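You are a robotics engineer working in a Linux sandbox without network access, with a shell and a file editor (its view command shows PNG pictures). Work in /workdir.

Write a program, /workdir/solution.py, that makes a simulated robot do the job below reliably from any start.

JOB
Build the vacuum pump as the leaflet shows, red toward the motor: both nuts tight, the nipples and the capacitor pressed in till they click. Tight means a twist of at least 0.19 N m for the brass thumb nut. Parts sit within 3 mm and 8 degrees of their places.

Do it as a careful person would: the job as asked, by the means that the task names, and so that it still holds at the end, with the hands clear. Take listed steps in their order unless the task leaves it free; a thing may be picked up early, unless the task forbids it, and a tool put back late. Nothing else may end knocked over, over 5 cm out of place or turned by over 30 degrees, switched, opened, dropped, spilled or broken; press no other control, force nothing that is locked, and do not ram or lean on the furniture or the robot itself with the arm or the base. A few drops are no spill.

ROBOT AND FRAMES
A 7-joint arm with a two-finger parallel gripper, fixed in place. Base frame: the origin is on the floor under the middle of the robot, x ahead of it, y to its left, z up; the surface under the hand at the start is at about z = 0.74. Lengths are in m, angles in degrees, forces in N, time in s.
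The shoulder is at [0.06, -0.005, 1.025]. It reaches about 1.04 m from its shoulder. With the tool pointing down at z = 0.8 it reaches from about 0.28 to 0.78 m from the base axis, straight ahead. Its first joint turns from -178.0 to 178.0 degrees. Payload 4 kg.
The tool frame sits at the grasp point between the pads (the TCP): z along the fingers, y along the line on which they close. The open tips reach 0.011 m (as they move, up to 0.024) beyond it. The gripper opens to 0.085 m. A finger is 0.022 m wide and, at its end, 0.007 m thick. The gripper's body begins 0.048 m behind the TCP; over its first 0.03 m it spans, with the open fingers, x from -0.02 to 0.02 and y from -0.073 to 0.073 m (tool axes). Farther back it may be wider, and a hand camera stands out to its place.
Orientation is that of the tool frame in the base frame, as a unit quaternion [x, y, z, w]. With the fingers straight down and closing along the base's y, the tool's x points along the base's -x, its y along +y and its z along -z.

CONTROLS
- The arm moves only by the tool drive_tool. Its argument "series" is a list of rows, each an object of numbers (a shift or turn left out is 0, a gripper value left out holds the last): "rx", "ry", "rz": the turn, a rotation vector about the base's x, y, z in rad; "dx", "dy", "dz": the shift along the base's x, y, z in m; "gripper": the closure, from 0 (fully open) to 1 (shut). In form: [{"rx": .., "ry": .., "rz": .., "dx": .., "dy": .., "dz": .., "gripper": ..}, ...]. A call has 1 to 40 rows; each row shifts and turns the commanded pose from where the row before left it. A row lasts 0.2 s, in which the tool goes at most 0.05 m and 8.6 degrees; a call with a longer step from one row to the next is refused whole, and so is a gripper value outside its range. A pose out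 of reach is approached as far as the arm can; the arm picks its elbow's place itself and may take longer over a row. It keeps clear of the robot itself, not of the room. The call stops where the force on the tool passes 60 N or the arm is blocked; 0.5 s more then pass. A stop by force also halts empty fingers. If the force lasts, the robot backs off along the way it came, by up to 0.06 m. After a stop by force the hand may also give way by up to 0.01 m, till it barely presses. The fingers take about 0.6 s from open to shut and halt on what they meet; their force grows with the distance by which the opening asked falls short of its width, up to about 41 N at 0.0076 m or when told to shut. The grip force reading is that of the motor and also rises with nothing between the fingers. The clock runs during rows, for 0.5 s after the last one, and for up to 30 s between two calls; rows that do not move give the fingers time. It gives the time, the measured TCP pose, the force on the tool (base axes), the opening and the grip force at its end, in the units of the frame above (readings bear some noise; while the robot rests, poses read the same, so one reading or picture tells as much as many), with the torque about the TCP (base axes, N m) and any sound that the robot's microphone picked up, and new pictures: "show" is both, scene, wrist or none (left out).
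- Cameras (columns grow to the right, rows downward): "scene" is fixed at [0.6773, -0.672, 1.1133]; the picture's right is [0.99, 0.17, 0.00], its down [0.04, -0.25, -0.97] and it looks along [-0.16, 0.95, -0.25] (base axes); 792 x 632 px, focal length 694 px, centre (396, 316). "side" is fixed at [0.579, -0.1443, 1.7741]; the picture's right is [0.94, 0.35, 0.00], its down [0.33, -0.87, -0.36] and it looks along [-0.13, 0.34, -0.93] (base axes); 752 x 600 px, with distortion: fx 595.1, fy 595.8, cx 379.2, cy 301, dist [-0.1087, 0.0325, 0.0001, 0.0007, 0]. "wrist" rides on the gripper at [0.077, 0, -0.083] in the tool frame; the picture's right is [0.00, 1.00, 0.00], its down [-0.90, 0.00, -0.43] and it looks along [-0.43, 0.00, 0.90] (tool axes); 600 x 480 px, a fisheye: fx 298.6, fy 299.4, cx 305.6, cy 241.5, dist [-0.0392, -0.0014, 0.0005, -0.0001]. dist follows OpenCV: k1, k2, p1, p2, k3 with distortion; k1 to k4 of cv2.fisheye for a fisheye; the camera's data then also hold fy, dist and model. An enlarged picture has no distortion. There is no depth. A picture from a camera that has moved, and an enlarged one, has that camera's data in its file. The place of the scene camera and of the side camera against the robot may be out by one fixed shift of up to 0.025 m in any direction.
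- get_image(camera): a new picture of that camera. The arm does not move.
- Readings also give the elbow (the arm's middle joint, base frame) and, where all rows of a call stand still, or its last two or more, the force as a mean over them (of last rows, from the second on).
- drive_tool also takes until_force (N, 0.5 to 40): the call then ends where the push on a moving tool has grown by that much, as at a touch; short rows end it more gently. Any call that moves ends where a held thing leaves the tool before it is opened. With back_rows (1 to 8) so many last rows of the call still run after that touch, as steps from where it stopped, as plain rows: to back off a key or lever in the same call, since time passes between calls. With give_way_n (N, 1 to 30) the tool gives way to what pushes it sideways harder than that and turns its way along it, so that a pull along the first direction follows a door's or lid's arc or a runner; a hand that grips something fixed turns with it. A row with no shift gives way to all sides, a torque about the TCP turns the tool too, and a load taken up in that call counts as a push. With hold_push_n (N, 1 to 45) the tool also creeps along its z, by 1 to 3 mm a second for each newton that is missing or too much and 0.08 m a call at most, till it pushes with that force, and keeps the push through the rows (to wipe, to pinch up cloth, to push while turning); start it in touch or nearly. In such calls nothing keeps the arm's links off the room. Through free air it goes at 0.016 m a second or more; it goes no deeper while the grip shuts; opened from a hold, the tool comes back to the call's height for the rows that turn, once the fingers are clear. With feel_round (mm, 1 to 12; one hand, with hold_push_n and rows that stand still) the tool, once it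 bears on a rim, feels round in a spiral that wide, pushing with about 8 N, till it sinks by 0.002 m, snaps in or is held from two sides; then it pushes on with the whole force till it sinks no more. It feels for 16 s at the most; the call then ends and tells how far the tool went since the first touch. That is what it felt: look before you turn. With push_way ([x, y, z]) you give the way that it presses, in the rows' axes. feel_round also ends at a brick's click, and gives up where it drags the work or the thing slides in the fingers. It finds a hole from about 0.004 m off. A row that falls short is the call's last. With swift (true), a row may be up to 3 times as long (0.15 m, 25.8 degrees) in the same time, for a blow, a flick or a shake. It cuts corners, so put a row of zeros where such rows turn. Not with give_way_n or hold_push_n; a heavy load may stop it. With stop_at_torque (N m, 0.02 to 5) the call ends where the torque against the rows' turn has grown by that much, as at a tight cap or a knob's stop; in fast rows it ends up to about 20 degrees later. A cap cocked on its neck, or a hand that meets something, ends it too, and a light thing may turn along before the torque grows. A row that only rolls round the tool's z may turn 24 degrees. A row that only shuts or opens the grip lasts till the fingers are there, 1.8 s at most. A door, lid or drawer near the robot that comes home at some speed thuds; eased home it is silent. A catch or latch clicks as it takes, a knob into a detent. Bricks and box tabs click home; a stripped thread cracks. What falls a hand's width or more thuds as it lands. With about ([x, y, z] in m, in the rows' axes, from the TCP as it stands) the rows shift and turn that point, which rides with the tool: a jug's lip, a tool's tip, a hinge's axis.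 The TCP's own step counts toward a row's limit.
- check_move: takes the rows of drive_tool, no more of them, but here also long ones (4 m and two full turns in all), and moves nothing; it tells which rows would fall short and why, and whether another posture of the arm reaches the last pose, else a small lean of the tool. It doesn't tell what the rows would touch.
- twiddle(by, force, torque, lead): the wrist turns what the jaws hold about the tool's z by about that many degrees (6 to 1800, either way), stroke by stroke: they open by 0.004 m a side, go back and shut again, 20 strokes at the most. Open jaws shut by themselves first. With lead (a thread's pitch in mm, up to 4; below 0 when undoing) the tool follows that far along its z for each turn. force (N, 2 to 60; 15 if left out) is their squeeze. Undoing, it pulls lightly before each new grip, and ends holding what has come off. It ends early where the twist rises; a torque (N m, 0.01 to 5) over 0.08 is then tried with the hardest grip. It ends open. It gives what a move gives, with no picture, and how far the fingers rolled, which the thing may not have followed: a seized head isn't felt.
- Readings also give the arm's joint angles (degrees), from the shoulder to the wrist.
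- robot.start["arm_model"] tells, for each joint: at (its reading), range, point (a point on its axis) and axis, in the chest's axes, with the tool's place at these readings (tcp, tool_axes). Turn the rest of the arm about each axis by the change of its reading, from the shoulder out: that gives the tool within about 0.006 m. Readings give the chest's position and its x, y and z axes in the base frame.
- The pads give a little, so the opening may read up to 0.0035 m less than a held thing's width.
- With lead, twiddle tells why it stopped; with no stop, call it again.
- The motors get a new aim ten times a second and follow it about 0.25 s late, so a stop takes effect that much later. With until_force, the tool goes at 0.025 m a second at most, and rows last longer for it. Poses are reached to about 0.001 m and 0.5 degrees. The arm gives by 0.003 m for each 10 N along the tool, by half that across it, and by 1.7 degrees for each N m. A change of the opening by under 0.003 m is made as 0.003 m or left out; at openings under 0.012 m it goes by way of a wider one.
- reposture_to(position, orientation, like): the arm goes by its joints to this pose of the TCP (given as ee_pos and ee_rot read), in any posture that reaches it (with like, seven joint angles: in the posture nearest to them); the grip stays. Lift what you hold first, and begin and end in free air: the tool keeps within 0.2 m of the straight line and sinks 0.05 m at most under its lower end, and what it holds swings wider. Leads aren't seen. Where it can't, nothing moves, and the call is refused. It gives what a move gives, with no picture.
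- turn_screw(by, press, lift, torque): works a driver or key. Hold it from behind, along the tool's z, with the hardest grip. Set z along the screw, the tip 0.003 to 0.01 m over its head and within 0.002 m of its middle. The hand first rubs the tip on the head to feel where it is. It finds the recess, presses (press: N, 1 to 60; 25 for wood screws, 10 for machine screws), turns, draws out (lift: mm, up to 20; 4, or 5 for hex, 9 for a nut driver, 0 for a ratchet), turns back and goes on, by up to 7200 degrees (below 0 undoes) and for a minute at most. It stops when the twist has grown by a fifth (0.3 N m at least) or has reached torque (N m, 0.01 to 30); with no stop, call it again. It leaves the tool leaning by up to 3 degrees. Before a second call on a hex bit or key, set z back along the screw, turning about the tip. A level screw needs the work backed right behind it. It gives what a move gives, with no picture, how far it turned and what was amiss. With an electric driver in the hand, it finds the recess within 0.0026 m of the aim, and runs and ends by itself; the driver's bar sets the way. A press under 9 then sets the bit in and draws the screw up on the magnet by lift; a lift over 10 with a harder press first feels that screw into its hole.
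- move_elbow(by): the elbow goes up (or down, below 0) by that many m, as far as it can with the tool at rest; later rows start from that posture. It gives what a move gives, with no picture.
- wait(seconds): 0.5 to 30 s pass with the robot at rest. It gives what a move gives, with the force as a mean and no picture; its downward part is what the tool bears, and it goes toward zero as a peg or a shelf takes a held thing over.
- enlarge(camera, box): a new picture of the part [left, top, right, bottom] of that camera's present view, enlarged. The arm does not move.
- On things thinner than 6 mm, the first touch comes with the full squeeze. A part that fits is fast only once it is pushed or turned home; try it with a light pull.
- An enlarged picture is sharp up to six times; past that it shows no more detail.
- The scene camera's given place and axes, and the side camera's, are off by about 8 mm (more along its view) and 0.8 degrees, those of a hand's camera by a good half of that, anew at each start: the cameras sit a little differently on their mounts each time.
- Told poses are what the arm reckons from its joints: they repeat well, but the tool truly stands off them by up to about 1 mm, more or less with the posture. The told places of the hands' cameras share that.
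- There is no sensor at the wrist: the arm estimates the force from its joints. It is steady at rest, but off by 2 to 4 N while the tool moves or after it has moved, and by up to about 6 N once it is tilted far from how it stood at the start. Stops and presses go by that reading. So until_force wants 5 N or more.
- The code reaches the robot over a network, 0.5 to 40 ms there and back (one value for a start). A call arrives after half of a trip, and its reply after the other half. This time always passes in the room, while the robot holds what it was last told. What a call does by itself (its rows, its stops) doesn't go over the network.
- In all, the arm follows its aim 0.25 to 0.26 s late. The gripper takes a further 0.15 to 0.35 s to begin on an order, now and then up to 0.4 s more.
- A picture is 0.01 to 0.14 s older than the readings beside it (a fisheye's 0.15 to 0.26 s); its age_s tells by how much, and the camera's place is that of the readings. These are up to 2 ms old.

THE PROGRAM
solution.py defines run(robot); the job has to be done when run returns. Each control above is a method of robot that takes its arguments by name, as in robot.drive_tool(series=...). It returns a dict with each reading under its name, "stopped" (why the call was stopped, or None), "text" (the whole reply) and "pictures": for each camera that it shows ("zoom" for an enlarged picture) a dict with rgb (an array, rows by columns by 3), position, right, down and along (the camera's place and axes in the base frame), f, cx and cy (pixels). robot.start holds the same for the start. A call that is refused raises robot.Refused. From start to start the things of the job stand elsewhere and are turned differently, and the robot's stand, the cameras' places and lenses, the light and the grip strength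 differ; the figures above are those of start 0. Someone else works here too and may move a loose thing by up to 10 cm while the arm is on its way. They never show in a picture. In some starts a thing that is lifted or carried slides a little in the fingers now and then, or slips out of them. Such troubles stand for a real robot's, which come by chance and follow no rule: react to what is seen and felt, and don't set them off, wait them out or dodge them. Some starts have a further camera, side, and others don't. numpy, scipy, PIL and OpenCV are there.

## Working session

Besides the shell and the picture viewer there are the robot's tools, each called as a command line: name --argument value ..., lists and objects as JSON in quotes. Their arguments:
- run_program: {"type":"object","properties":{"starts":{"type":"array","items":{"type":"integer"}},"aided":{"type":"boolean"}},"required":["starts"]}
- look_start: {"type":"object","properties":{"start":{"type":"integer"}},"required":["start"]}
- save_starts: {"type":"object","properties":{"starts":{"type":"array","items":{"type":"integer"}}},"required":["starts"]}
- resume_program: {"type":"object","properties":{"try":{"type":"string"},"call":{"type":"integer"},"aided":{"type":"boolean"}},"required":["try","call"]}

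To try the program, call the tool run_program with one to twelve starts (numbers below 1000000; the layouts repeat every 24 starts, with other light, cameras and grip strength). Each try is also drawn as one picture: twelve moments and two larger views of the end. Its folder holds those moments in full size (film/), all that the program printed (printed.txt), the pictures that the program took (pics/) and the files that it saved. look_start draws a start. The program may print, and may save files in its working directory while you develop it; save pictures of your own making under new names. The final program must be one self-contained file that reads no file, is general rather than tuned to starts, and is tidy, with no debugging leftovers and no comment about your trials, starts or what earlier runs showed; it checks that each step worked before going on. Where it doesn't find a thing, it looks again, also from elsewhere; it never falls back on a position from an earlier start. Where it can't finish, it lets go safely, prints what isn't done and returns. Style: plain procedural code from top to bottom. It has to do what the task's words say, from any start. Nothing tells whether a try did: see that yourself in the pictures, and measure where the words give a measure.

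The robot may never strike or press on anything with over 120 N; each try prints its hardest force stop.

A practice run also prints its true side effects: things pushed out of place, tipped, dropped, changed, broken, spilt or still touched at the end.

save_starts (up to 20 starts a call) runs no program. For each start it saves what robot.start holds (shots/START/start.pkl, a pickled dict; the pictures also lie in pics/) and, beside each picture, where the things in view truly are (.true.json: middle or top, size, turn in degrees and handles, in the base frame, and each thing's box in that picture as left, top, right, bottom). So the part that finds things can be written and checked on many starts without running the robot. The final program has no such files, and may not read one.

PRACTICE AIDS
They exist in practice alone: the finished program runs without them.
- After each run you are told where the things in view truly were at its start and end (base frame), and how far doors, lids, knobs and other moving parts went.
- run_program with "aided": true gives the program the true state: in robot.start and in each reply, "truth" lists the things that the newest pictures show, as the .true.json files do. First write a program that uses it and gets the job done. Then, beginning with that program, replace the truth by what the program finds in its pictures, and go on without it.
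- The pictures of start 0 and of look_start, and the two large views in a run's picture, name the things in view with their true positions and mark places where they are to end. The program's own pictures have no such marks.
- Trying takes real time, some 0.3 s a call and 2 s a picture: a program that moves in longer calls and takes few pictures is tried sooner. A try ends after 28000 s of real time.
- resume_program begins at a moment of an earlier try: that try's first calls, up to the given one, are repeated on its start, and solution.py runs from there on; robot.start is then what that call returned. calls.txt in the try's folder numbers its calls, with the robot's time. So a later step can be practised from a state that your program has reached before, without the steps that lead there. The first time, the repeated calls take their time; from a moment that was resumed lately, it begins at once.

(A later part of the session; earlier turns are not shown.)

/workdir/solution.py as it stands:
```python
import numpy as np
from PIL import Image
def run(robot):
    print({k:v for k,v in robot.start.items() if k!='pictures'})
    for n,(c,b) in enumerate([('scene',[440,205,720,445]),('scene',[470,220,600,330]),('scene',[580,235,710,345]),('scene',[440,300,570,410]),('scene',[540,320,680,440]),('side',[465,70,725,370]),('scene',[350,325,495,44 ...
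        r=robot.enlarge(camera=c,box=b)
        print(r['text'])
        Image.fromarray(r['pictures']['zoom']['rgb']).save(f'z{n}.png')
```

View /tmp/side0.png

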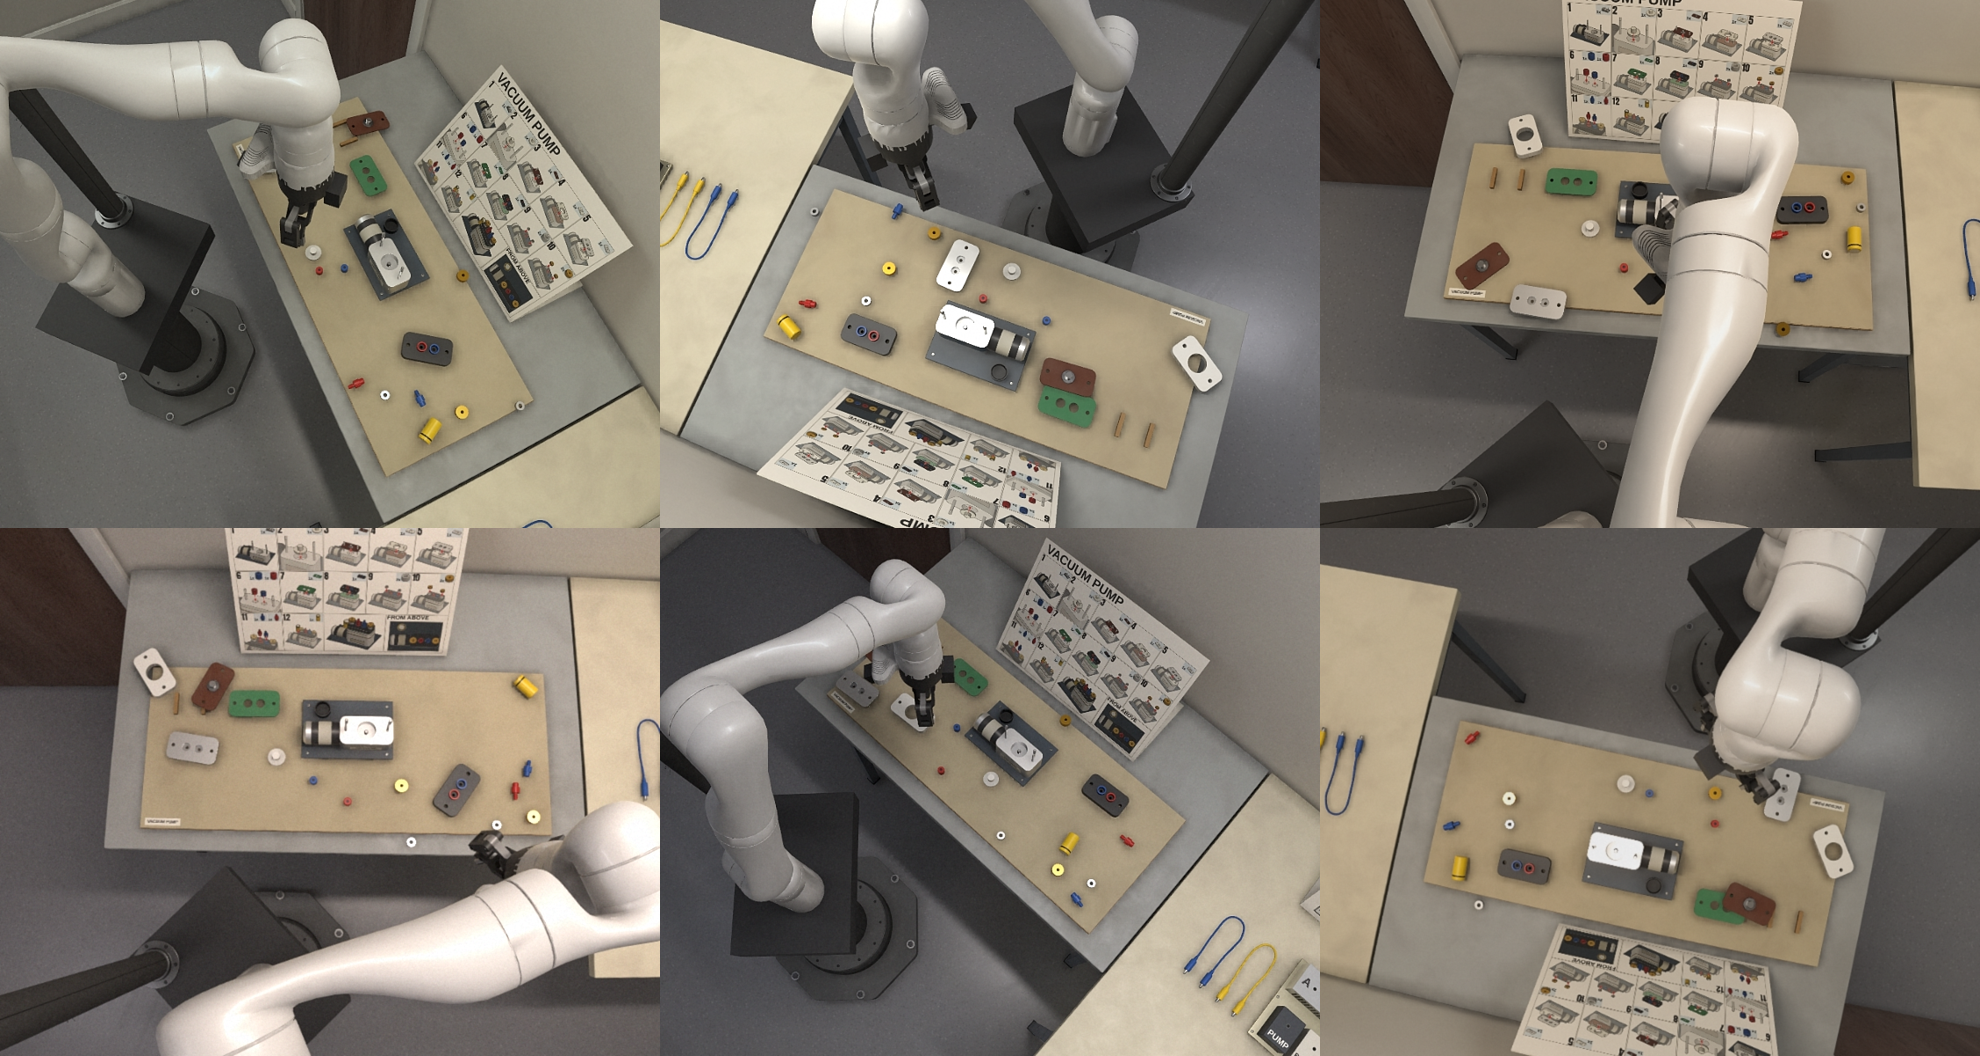

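View /tmp/wrist1.png

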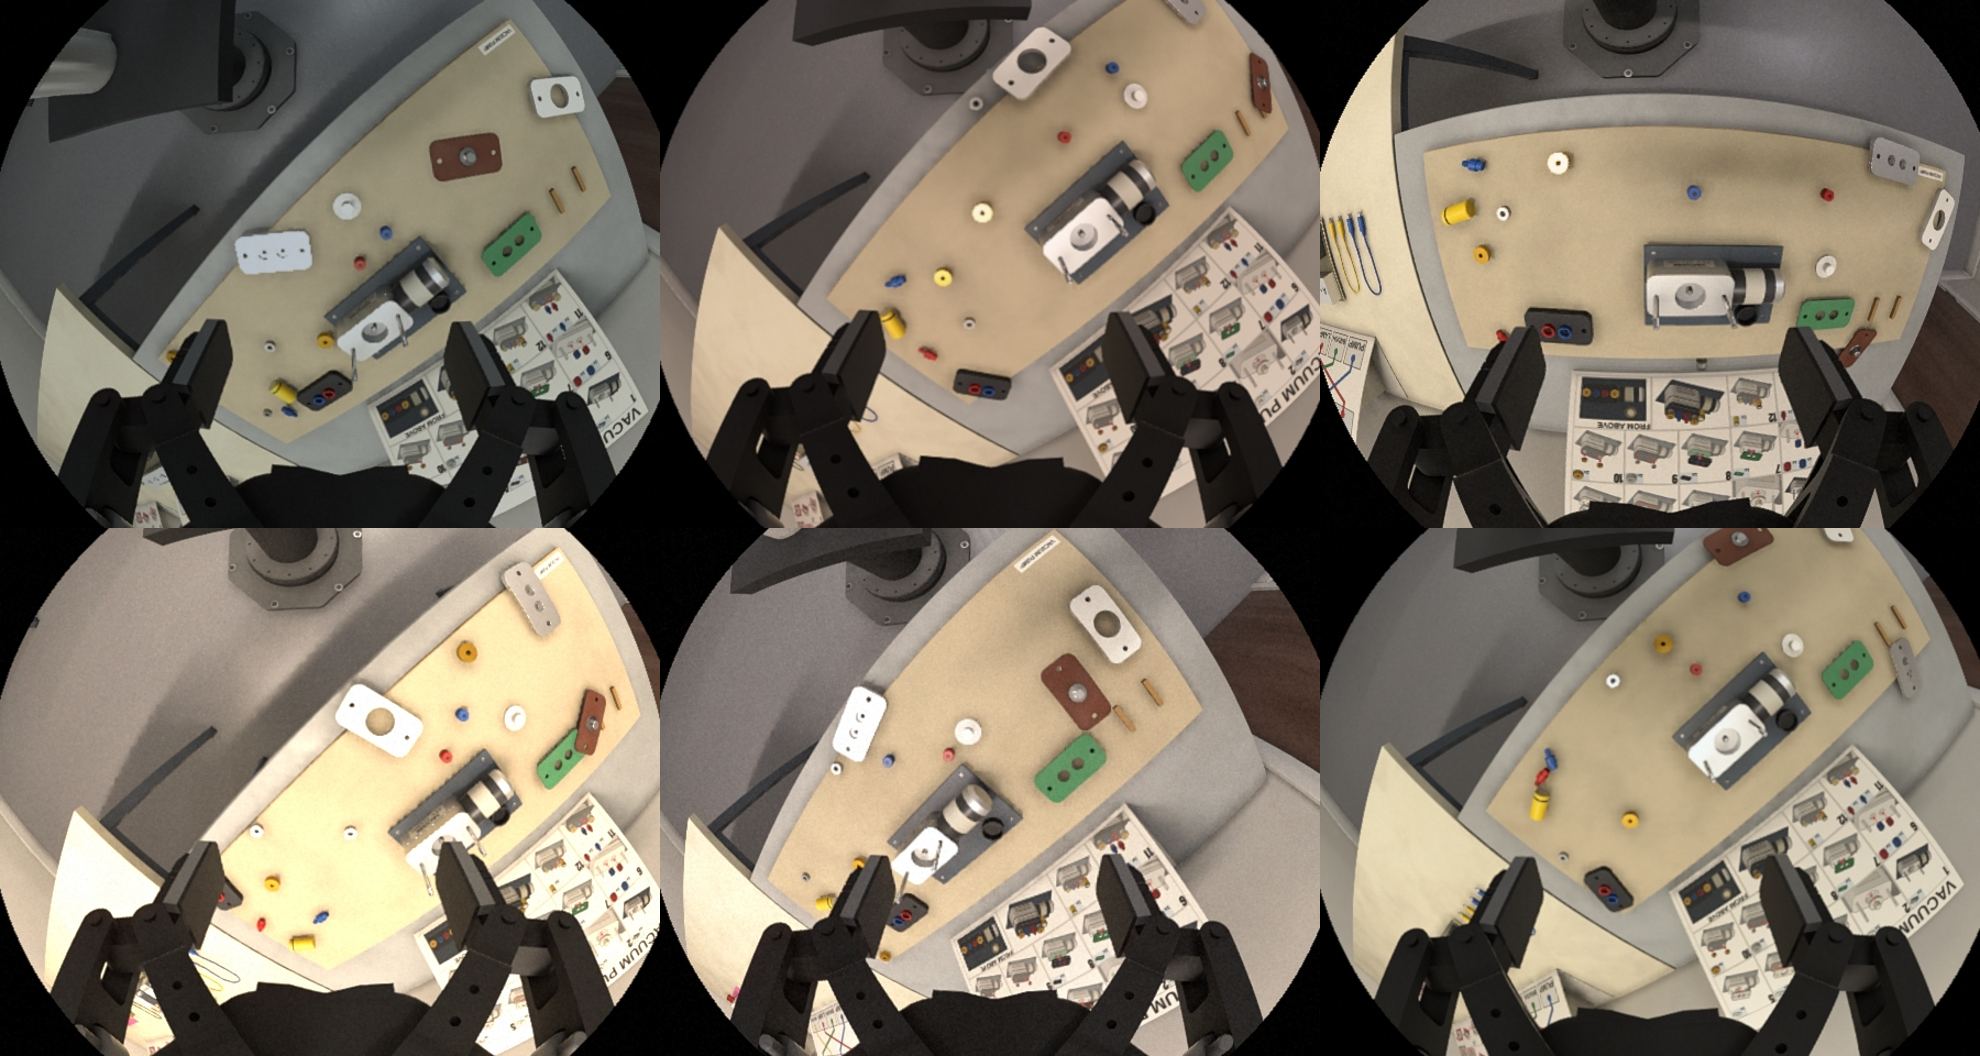

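```bash
mkdir -p /workdir/dev && cd /workdir && cat > dev/x_base.py <<'E'
import numpy as np, time, pickle, os
from scipy.spatial.transform import Rotation as Rot
S={}
def note(r):
    if 'ee_pos' in r: S['r']=r
    return r
def pose():
    r=S['r']; return np.array(r['ee_pos']),Rot.from_quat(r['ee_rot']).as_matrix()
def down(yaw,tilt=0):
    a=np.radians(yaw); x=np.array([np.cos(a),np.sin(a),0]); z=np.array([0,0,-1.]); 
    return np.c_[x,np.cross(z,x),z]@Rot.from_euler('y',tilt,degrees=True).as_matrix()
def go(robot,p,R,g=None,step=.04,**k):
    p0,R0=pose(); d=np.array(p)-p0; w=Rot.from_matrix(R@R0.T).as_rotvec()
    n=int(max(1,np.ceil(np.linalg.norm(d)/step),np.ceil(np.linalg.norm(w)/.14)))
    row=dict(zip(['dx','dy','dz','rx','ry','rz'],map(float,np.r_[d,w]/n)))
    if g is not None: row['gripper']=g
    r=note(robot.drive_tool(series=[row]*n,**k))
    p1,R1=pose()
    print('go',np.round((p1-p)*1000,2),np.round(np.degrees(Rot.from_matrix(R1@R.T).as_rotvec()),2),r['stopped'],r['joint angles'],r['ft_force'],r['clock'])
    return r
E
cat dev/x_base.py - > solution.py <<'E'
def run(robot):
    note(robot.start)
    print(os.getcwd(), [m for m in dir(robot) if not m.startswith('_')])
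    T=robot.start['truth']
    def look(c,yaw,dist,tilt=0,half=100):
        R=down(yaw,tilt)
        ray=np.array([-.43,0,.903])
        p=np.array(c)-R@(np.array([.077,0,-.083])+ray*dist)
        t=time.time()
        r=go(robot,p,R)
        t1=time.time()
        z=robot.enlarge(camera='wrist',box=[305-half,241-half*.8,305+half,241+half*.8])
        print('t',t1-t,time.time()-t1)
        return r,z
    pb=[t for t in T if t['name']=='pump body'][0]['centre']
    for yaw in [180,135,90,45,0,-45,-90]:
        r,z=look(pb,yaw,.26,half=120)
    print(r['text']); print(z['text'],z.keys(),{k:v for k,v in z['pictures']['zoom'].items() if k!='rgb'})
    r,z=look(pb,-45,.26,tilt=20,half=120)
    r,z=look(pb,45,.26,tilt=25,half=120)
    for t in T:
        if t['name']=='pump body': continue
        c=t['centre']
        if np.hypot(c[0]-.06,c[1])>.73: continue
        az=np.degrees(np.arctan2(c[1],c[0]-.06))
        p,R=pose(); go(robot,[p[0],p[1],.93],R)
        go(robot,[c[0]*.95,c[1]*.95,.93],down(az))
        big=t['size'][0]>.05
        for dy in (-100,0,100):
            if dy==0 and np.hypot(c[0]-.06,c[1])>.66:
                go(robot,pose()[0],down(az)); continue
            look(c,az+dy,.2 if 'valve' in t['name'] or 'nut' in t['name'] else .17,half=105 if big else 50)
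    print(robot.check_move(series=[dict(dx=.5)]))
    print(robot.wait(seconds=1)['text'])
E
```

```text
(no output)
```

run_program --starts '[4]' --aided true

```text
start 4: the program ran to its end; ended at 228 s after 137 calls; force stops 0; side effects: none; picture: runs/003_start4/film.png
truly, at the start (base frame, m): piston middle [0.467, 0.23, 0.759], turned 139.0 degrees; diaphragm middle [0.221, 0.546, 0.757], turned 132.0 degrees; chamber plate middle [0.296, 0.395, 0.756], turned -41.0 degrees; valve plate middle [0.167, 0.461, 0.755], turned 140.0 degrees; red valve middle [0.359, 0.252, 0.757], turned 123.0 degrees; blue valve middle [0.395, 0.353, 0.757], turned 20.0 degrees; pump gasket middle [0.42, 0.479, 0.759], turned -45.0 degrees; pump head middle [0.715, 0.183, 0.76], turned 138.0 degrees; steel collar middle [0.484, 0.102, 0.754], turned -3.0 degrees; steel collar middle [0.668, -0.008, 0.754], turned 140.0 degrees; brass thumb nut middle [0.641, 0.362, 0.757], turned -178.0 degrees; brass thumb nut middle [0.6, 0.023, 0.757], turned -175.0 degrees; red hose nipple middle [0.752, 0.081, 0.758], turned -40.0 degrees; blue hose nipple middle [0.636, -0.041, 0.758], turned 121.0 degrees; motor capacitor middle [0.627, 0.077, 0.762], turned 62.0 degrees; pump body middle [0.515, 0.313, 0.809], turned -45.0 degrees
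truly, at the end (base frame, m): piston middle [0.467, 0.23, 0.759], turned 139.0 degrees; diaphragm middle [0.221, 0.546, 0.757], turned 132.0 degrees; chamber plate middle [0.296, 0.395, 0.756], turned -41.0 degrees; valve plate middle [0.167, 0.461, 0.755], turned 140.0 degrees; red valve middle [0.359, 0.252, 0.757], turned 123.0 degrees; blue valve middle [0.395, 0.353, 0.757], turned 20.0 degrees; pump gasket middle [0.42, 0.479, 0.759], turned -45.0 degrees; pump head middle [0.715, 0.183, 0.76], turned 138.0 degrees; steel collar middle [0.484, 0.102, 0.754], turned -3.0 degrees; steel collar middle [0.668, -0.008, 0.754], turned 140.0 degrees; brass thumb nut middle [0.641, 0.362, 0.757], turned -178.0 degrees; brass thumb nut middle [0.6, 0.023, 0.757], turned -175.0 degrees; red hose nipple middle [0.752, 0.081, 0.758], turned -40.0 degrees; blue hose nipple middle [0.636, -0.041, 0.758], turned 121.0 degrees; motor capacitor middle [0.627, 0.077, 0.762], turned 62.0 degrees; pump body middle [0.515, 0.313, 0.809], turned -45.0 degrees
.054, 0.014], 'yaw': 132.0, 'tilt': 0, 'foot_top_z': [0.75, 0.764]}, {'name': 'chamber plate', 'centre': [0.296, 0.395, 0.756], 'size': [0.1, 0.054, 0.012], 'yaw': -41.0, 'tilt': 0, 'foot_top_z': [0.75, 0.762]}, {'name': 'valve plate', 'centre': [0.167, 0.461, 0.755], 'size': [0.1, 0.054, 0.01], 'yaw': 140.0, 'tilt': 0, 'foot_top_z': [0.75, 0.76]}, {'name': 'red valve', 'centre': [0.359, 0.252, 0.757], 'size': [0.015, 0.015, 0.015], 'yaw': 123.0, 'tilt': 0, 'foot_top_z': [0.75, 0.765]}, {'name': 'blue valve', 'centre': [0.395, 0.353, 0.757], 'size': [0.015, 0.015, 0.015], 'yaw': 20.0, 'tilt': 0, 'foot_top_z': [0.75, 0.765]}, {'name': 'pump gasket', 'centre': [0.42, 0.479, 0.759], 'size': [0.1, 0.054, 0.002], 'yaw': -45.0, 'tilt':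 0, 'foot_top_z': [0.758, 0.76]}, {'name': 'pump head', 'centre': [0.715, 0.183, 0.76], 'size': [0.1, 0.054, 0.021], 'yaw': 138.0, 'tilt': 0, 'foot_top_z': [0.75, 0.771]}, {'name': 'steel collar', 'centre': [0.484, 0.102, 0.754], 'size': [0.017, 0.017, 0.009], 'yaw': -3.0, 'tilt': 0, 'foot_top_z': [0.75, 0.759]}, {'name': 'steel collar', 'centre': [0.668, -0.008, 0.754], 'size': [0.017, 0.017, 0.009], 'yaw': 140.0, 'tilt': 0, 'foot_top_z': [0.75, 0.759]}, {'name': 'brass thumb nut', 'centre': [0.641, 0.362, 0.757], 'size': [0.025, 0.024, 0.014], 'yaw': -178.0, 'tilt': 0, 'foot_top_z': [0.75, 0.764]}, {'name': 'brass thumb nut', 'centre': [0.6, 0.023, 0.757], 'size': [0.025, 0.024, 0.014], 'yaw': -175.0, 'tilt': 0, 'foot_top_z': [0.75, 0.764]}, {'name': 'red hose nipple', 'centre': [0.752, 0.081, 0.758], 'size': [0.016, 0.016, 0.033], 'yaw': -40.0, 'tilt': 90, 'foot_top_z': [0.75, 0.766]}, {'name': 'blue hose nipple', 'centre': [0.636, -0.041, 0.758], 'size': [0.016, 0.016, 0.033], 'yaw': 121.0, 'tilt': 90, 'foot_top_z': [0.75, 0.766]}, {'name': 'motor capacitor', 'centre': [0.627, 0.077, 0.762], 'size': [0.025, 0.025, 0.045], 'yaw': 62.0, 'tilt': 90, 'foot_top_z': [0.75, 0.775]}, {'name': 'pump body', 'centre': [0.515, 0.313, 0.809], 'size': [0.178, 0.118, 0.118], 'yaw': -45.0, 'tilt': 0, 'foot_top_z': [0.75, 0.868]}], 'pictures': {}}
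clock: 227.6
ee_pos: [0.6287, 0.0734, 0.8326]
ee_rot: [0.593, 0.805, -0.001, 0.003]
ft_force: [-2.1, 1.5, 1.0]
mean force: [-2.07, 1.66, 1.09]
ft_torque: [-0.13, -0.47, 0.11]
finger_gap: 0.0851
finger_force: 0.1
joint angles: [-14.9, 56.1, -47.0, 74.5, 41.9, 66.6, 71.8]
elbow: [0.393, -0.096, 1.2629]
chest position: [0.0001, 0.0, 1.0248]
chest axes: [[1.0, 0.0, 0.0], [0.0, 1.0, 0.0], [0.0, 0.0, 1.0]]
```

```bash
cd /workdir; cut -c1-420 runs/003_start4/printed.txt | sed -n '1,52p'; cut -c1-600 runs/003_start4/printed.txt | grep "^{"; ls runs/003_start4/pics | grep png | tr '\n' ' '; head -5 runs/003_start4/calls.txt | cut -c1-200
```

```text
/workdir/runs/003_start4 ['Refused', 'start']
go [ 0.4  -0.6  -0.18] [0.   0.23 0.  ] None [34.8, 33.2, -2.7, 76.8, 1.5, 70.2, 142.4] [-1.6, 0.5, 0.0] 1.4
t 0.6254615783691406 0.7063610553741455
go [-0.09  0.29  0.12] [ 0.06 -0.15 -0.28] None [42.8, 35.9, 8.7, 71.9, -5.2, 72.5, 100.5] [0.0, 0.5, -0.2] 3.1
t 0.7675156593322754 0.6166040897369385
go [-0.1   0.7   0.62] [-0.08  0.08  0.16] None [47.0, 40.2, 19.5, 65.1, -12.7, 76.8, 61.4] [-1.5, -0.8, 0.3] 4.9
t 0.766491174697876 0.6578369140625
go [-0.21 -0.01 -0.98] [ 0.08  0.41 -0.18] None [48.6, 43.4, 29.8, 61.6, -20.5, 79.9, 22.6] [-0.1, 1.0, -0.3] 6.6
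t 0.7814767360687256 0.7322590351104736
go [-0.5  -0.1   0.52] [-0.23 -0.23  0.11] None [51.3, 44.3, 40.5, 63.6, -27.0, 80.8, -15.2] [-1.0, 2.4, -0.6] 8.4
t 0.8113672733306885 0.6120767593383789
go [-0.41  0.01  0.22] [-0.09 -0.21  0.08] None [55.8, 43.8, 51.0, 70.0, -33.0, 80.5, -52.9] [-0.1, 2.4, 1.5] 10.2
t 0.7531530857086182 0.6025195121765137
go [ 0.9  -0.6  -0.48] [0.08 0.24 0.08] None [62.2, 44.5, 61.9, 76.2, -38.8, 81.5, -92.1] [1.4, 0.7, -1.5] 12.0
t 0.7931785583496094 0.633967399597168
clock: 12.0
ee_pos: [0.5159, 0.2776, 0.9603]
ee_rot: [0.708, -0.707, -0.002, 0.001]
ft_force: [1.4, 0.7, -1.5]
ft_torque: [0.04, 0.19, 0.04]
finger_gap: 0.0851
finger_force: 0.1
joint angles: [62.2, 44.5, 61.9, 76.2, -38.8, 81.5, -92.1]
elbow: [0.2071, 0.2598, 1.321]
joints allow a turn about the tool's z of: [100.0, -330.0]
chest position: [0.0001, 0.0, 1.0248]
chest axes: [[1.0, 0.0, 0.0], [0.0, 1.0, 0.0], [0.0, 0.0, 1.0]]
2.25 times; it has an f, cx and cy of its own dict_keys(['stopped', 'text', '2.25 times; it has an f, cx and cy of its own', 'truth', 'pictures']) {'position': array([0.515 , 0.2013, 1.0426]), 'right': array([-1.0e+00,  7.0e-04,  3.9e-03]), 'down': array([0.0022, 0.901 , 0.4339]), 'along': array([-0.0032,  0.4339, -0.9009]), 'f': 670.7, 'cx': 301.5, 'cy': 301.2, 'age_s': 0.201}
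go [-0.22  0.12  1.07] [ 0.32  0.29 -0.11] None [77.2, 46.0, 60.4, 75.4, -20.9, 72.2, -68.1] [-1.7, 0.8, -0.2] 14.0
t 0.8242850303649902 0.5479917526245117
go [-0.74  0.66  0.23] [ 0.32 -0.29  0.35] None [39.8, 18.6, 12.7, 107.2, -21.4, 31.7, 32.7] [-2.2, 1.1, 1.6] 16.9
t 1.2557439804077148 0.5932896137237549
go [ 1.  -1.2 -0.7] [-0.05  0.25 -0.23] None [37.3, 21.6, 10.0, 109.8, -24.5, 26.6, 36.3] [-0.5, 0.2, 0.3] 17.7
go [-1.05 -0.1   0.1 ] [-0.08 -0.14  0.18] None [45.9, 25.2, 23.2, 98.5, -11.3, 58.5, 10.9] [0.5, 2.1, 0.9] 19.0
go [1.   1.12 0.29] [ 0.09 -0.07 -0.19] None [57.9, 42.4, 44.6, 100.4, -36.5, 52.7, -68.4] [-1.8, 1.4, 1.3] 22.2
t 1.3943989276885986 0.5717387199401855
go [0.9  0.12 0.69] [0.   0.   0.18] None [40.6, 36.3, 17.1, 100.7, -14.3, 45.1, 13.2] [-1.7, 1.4, 0.7] 25.4
t 1.3850233554840088 0.6354632377624512
go [-0.08 -0.19 -0.71] [ 0.05 -0.15 -0.14] None [22.6, 36.8, -9.5, 99.5, 8.2, 44.2, 93.2] [0.5, 1.2, 1.0] 28.5
t 1.3730669021606445 0.542029619216919
go [-0.5  0.2 -0.3] [0. 0. 0.] None [20.9, 28.3, -11.9, 92.4, 6.6, 59.8, 94.6] [0.4, 1.1, 0.5] 29.7
go [-0.05  0.8   0.3 ] [ 0.09  0.07 -0.08] None [72.8, 36.7, -1.6, 76.2, 0.9, 67.1, -0.9] [0.2, 0.3, 0.5] 32.2
go [ 0.69 -0.34 -0.51] [ 0.    0.   -0.17] None [86.0, 48.3, 23.0, 77.2, -20.0, 58.5, -86.0] [1.3, 1.2, 0.5] 35.3
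t 1.6610684394836426 0.5723667144775391
go [-0.6  -0.16 -0.71] [-0.02 -0.16  0.17] None [72.3, 46.7, -2.3, 77.7, 2.2, 55.7, -1.4] [0.2, 2.3, 0.7] 38.5
t 1.59865140914917 0.6825320720672607
go [-0.48  0.74  0.39] [-0.01 -0.23  0.12] None [59.3, 50.5, -27.1, 75.7, 24.2, 59.5, 83.5] [-0.5, 0.8, 1.1] 41.7
t 1.3970842361450195 0.5712265968322754
go [ 0.2  0.2 -0.8] [-0.22  0.13 -0.23] None [58.8, 44.3, -29.6, 67.9, 21.3, 73.2, 86.1] [-0.5, 1.5, 1.1] 43.6
go [ 0.1  -0.45  0.8 ] [0.04 0.16 0.03] None [56.1, 24.1, -4.3, 98.6, 1.9, 57.4, -1.8] [0.0, 2.1, 0.1] 47.1
go [0.15 0.85 0.79] [-0.32  0.12  0.36] None [73.4, 36.9, 20.9, 101.2, -17.4, 45.4, -84.4] [0.3, 1.5, 1.0] 51.0
t 1.6519455909729004 0.6926138401031494
{'stopped': None, 'text': 'would fall short: row 1 (row 1: joint 4 at its end (1 is at the shoulder); short by 0.346 m and 0.0 degrees; no clear posture reaches the last pose from here)', 'would fall short': 'row 1 (row 1: joint 4 at its end (1 is at the shoulder); short by 0.346 m and 0.0 degrees; no clear posture reaches the last pose from here)', 'truth': [{'name': 'piston', 'centre': [0.467, 0.23, 0.759], 'size': [0.034, 0.034, 0.018], 'yaw': 139.0, 'tilt': 0, 'foot_top_z': [0.75, 0.768]}, {'name': 'diaphragm', 'centre': [0.221, 0.546, 0.757], 'size': [0.1, 0.054, 0.014], 'yaw': 132.0, 'ti
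000_scene.png 000_side.png 000_wrist.png 002_zoom.png 004_zoom.png 006_zoom.png 009_zoom.png 011_zoom.png 013_zoom.png 016_zoom.png 018_zoom.png 020_zoom.png 025_zoom.png 028_zoom.png 030_zoom.png 035_zoom.png 038_zoom.png 040_zoom.png 046_zoom.png 048_zoom.png 051_zoom.png 056_zoom.png 058_zoom.png 061_zoom.png 066_zoom.png 069_zoom.png 071_zoom.png 076_zoom.png 079_zoom.png 081_zoom.png 086_zoom.png 089_zoom.png 091_zoom.png 096_zoom.png 100_zoom.png 105_zoom.png 107_zoom.png 110_zoom.png 115_zoom.png 117_zoom.png 119_zoom.png 124_zoom.png 128_zoom.png 132_zoom.png 135_zoom.png 137_zoom.png 142_zoom.png 145_zoom.png 150_zoom.png 152_zoom.png 154_zoom.png 159_zoom.png 161_zoom.png 164_zoom.png 1 1.4 s drive_tool
2 1.4 s enlarge
3 3.1 s drive_tool
4 3.1 s enlarge
5 4.9 s drive_tool
```

```bash
cd /workdir && cat > dev/sheet.py <<'E'
import sys
from PIL import Image, ImageDraw
import os
def sheet(files,out,cols=3,w=600):
    ims=[Image.open(f).convert('RGB') if isinstance(f,str) else Image.fromarray(f) for f in files]
    h=max(int(w*i.size[1]/i.size[0]) for i in ims); h=min(h,w)
    rows=(len(ims)+cols-1)//cols
    W=Image.new('RGB',(cols*w,rows*h))
    for i,(im,f) in enumerate(zip(ims,files)):
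        s=min(w/im.size[0],h/im.size[1])
        im=im.resize((int(im.size[0]*s),int(im.size[1]*s)),Image.LANCZOS)
        if isinstance(f,str): ImageDraw.Draw(im).text((2,2),'/'.join(f.split('/')[-3:]).replace('runs/','')[:-4],fill=(255,255,0),stroke_width=1,stroke_fill=(0,0,0))
        W.paste(im,(i%cols*w,i//cols*h))
    W.save(out)
if __name__=='__main__':
    sheet(sys.argv[4:],sys.argv[1],int(sys.argv[2]),int(sys.argv[3]))
E
F=(runs/003_start4/pics/*zoom.png); python3 dev/sheet.py /tmp/a.png 3 600 ${F[@]:0:9}; python3 dev/sheet.py /tmp/b.png 4 480 $(for i in 9 12 15 18 21 27 30 32 35 38 40 43 44 45 48 49; do echo ${F[$i]}; done); cat runs/003_start4/pics/016_zoom.json; python3 -c "
from PIL import Image; print(Image.open('runs/003_start4/pics/016_zoom.png').size)"
```

```text
{"position": [0.515, 0.2013, 1.0426], "right": [-1.0, 0.0007, 0.0039], "down": [0.0022, 0.901, 0.4339], "along": [-0.0032, 0.4339, -0.9009], "f": 670.7, "cx": 301.5, "cy": 301.2, "age_s": 0.201}(600, 600)
```

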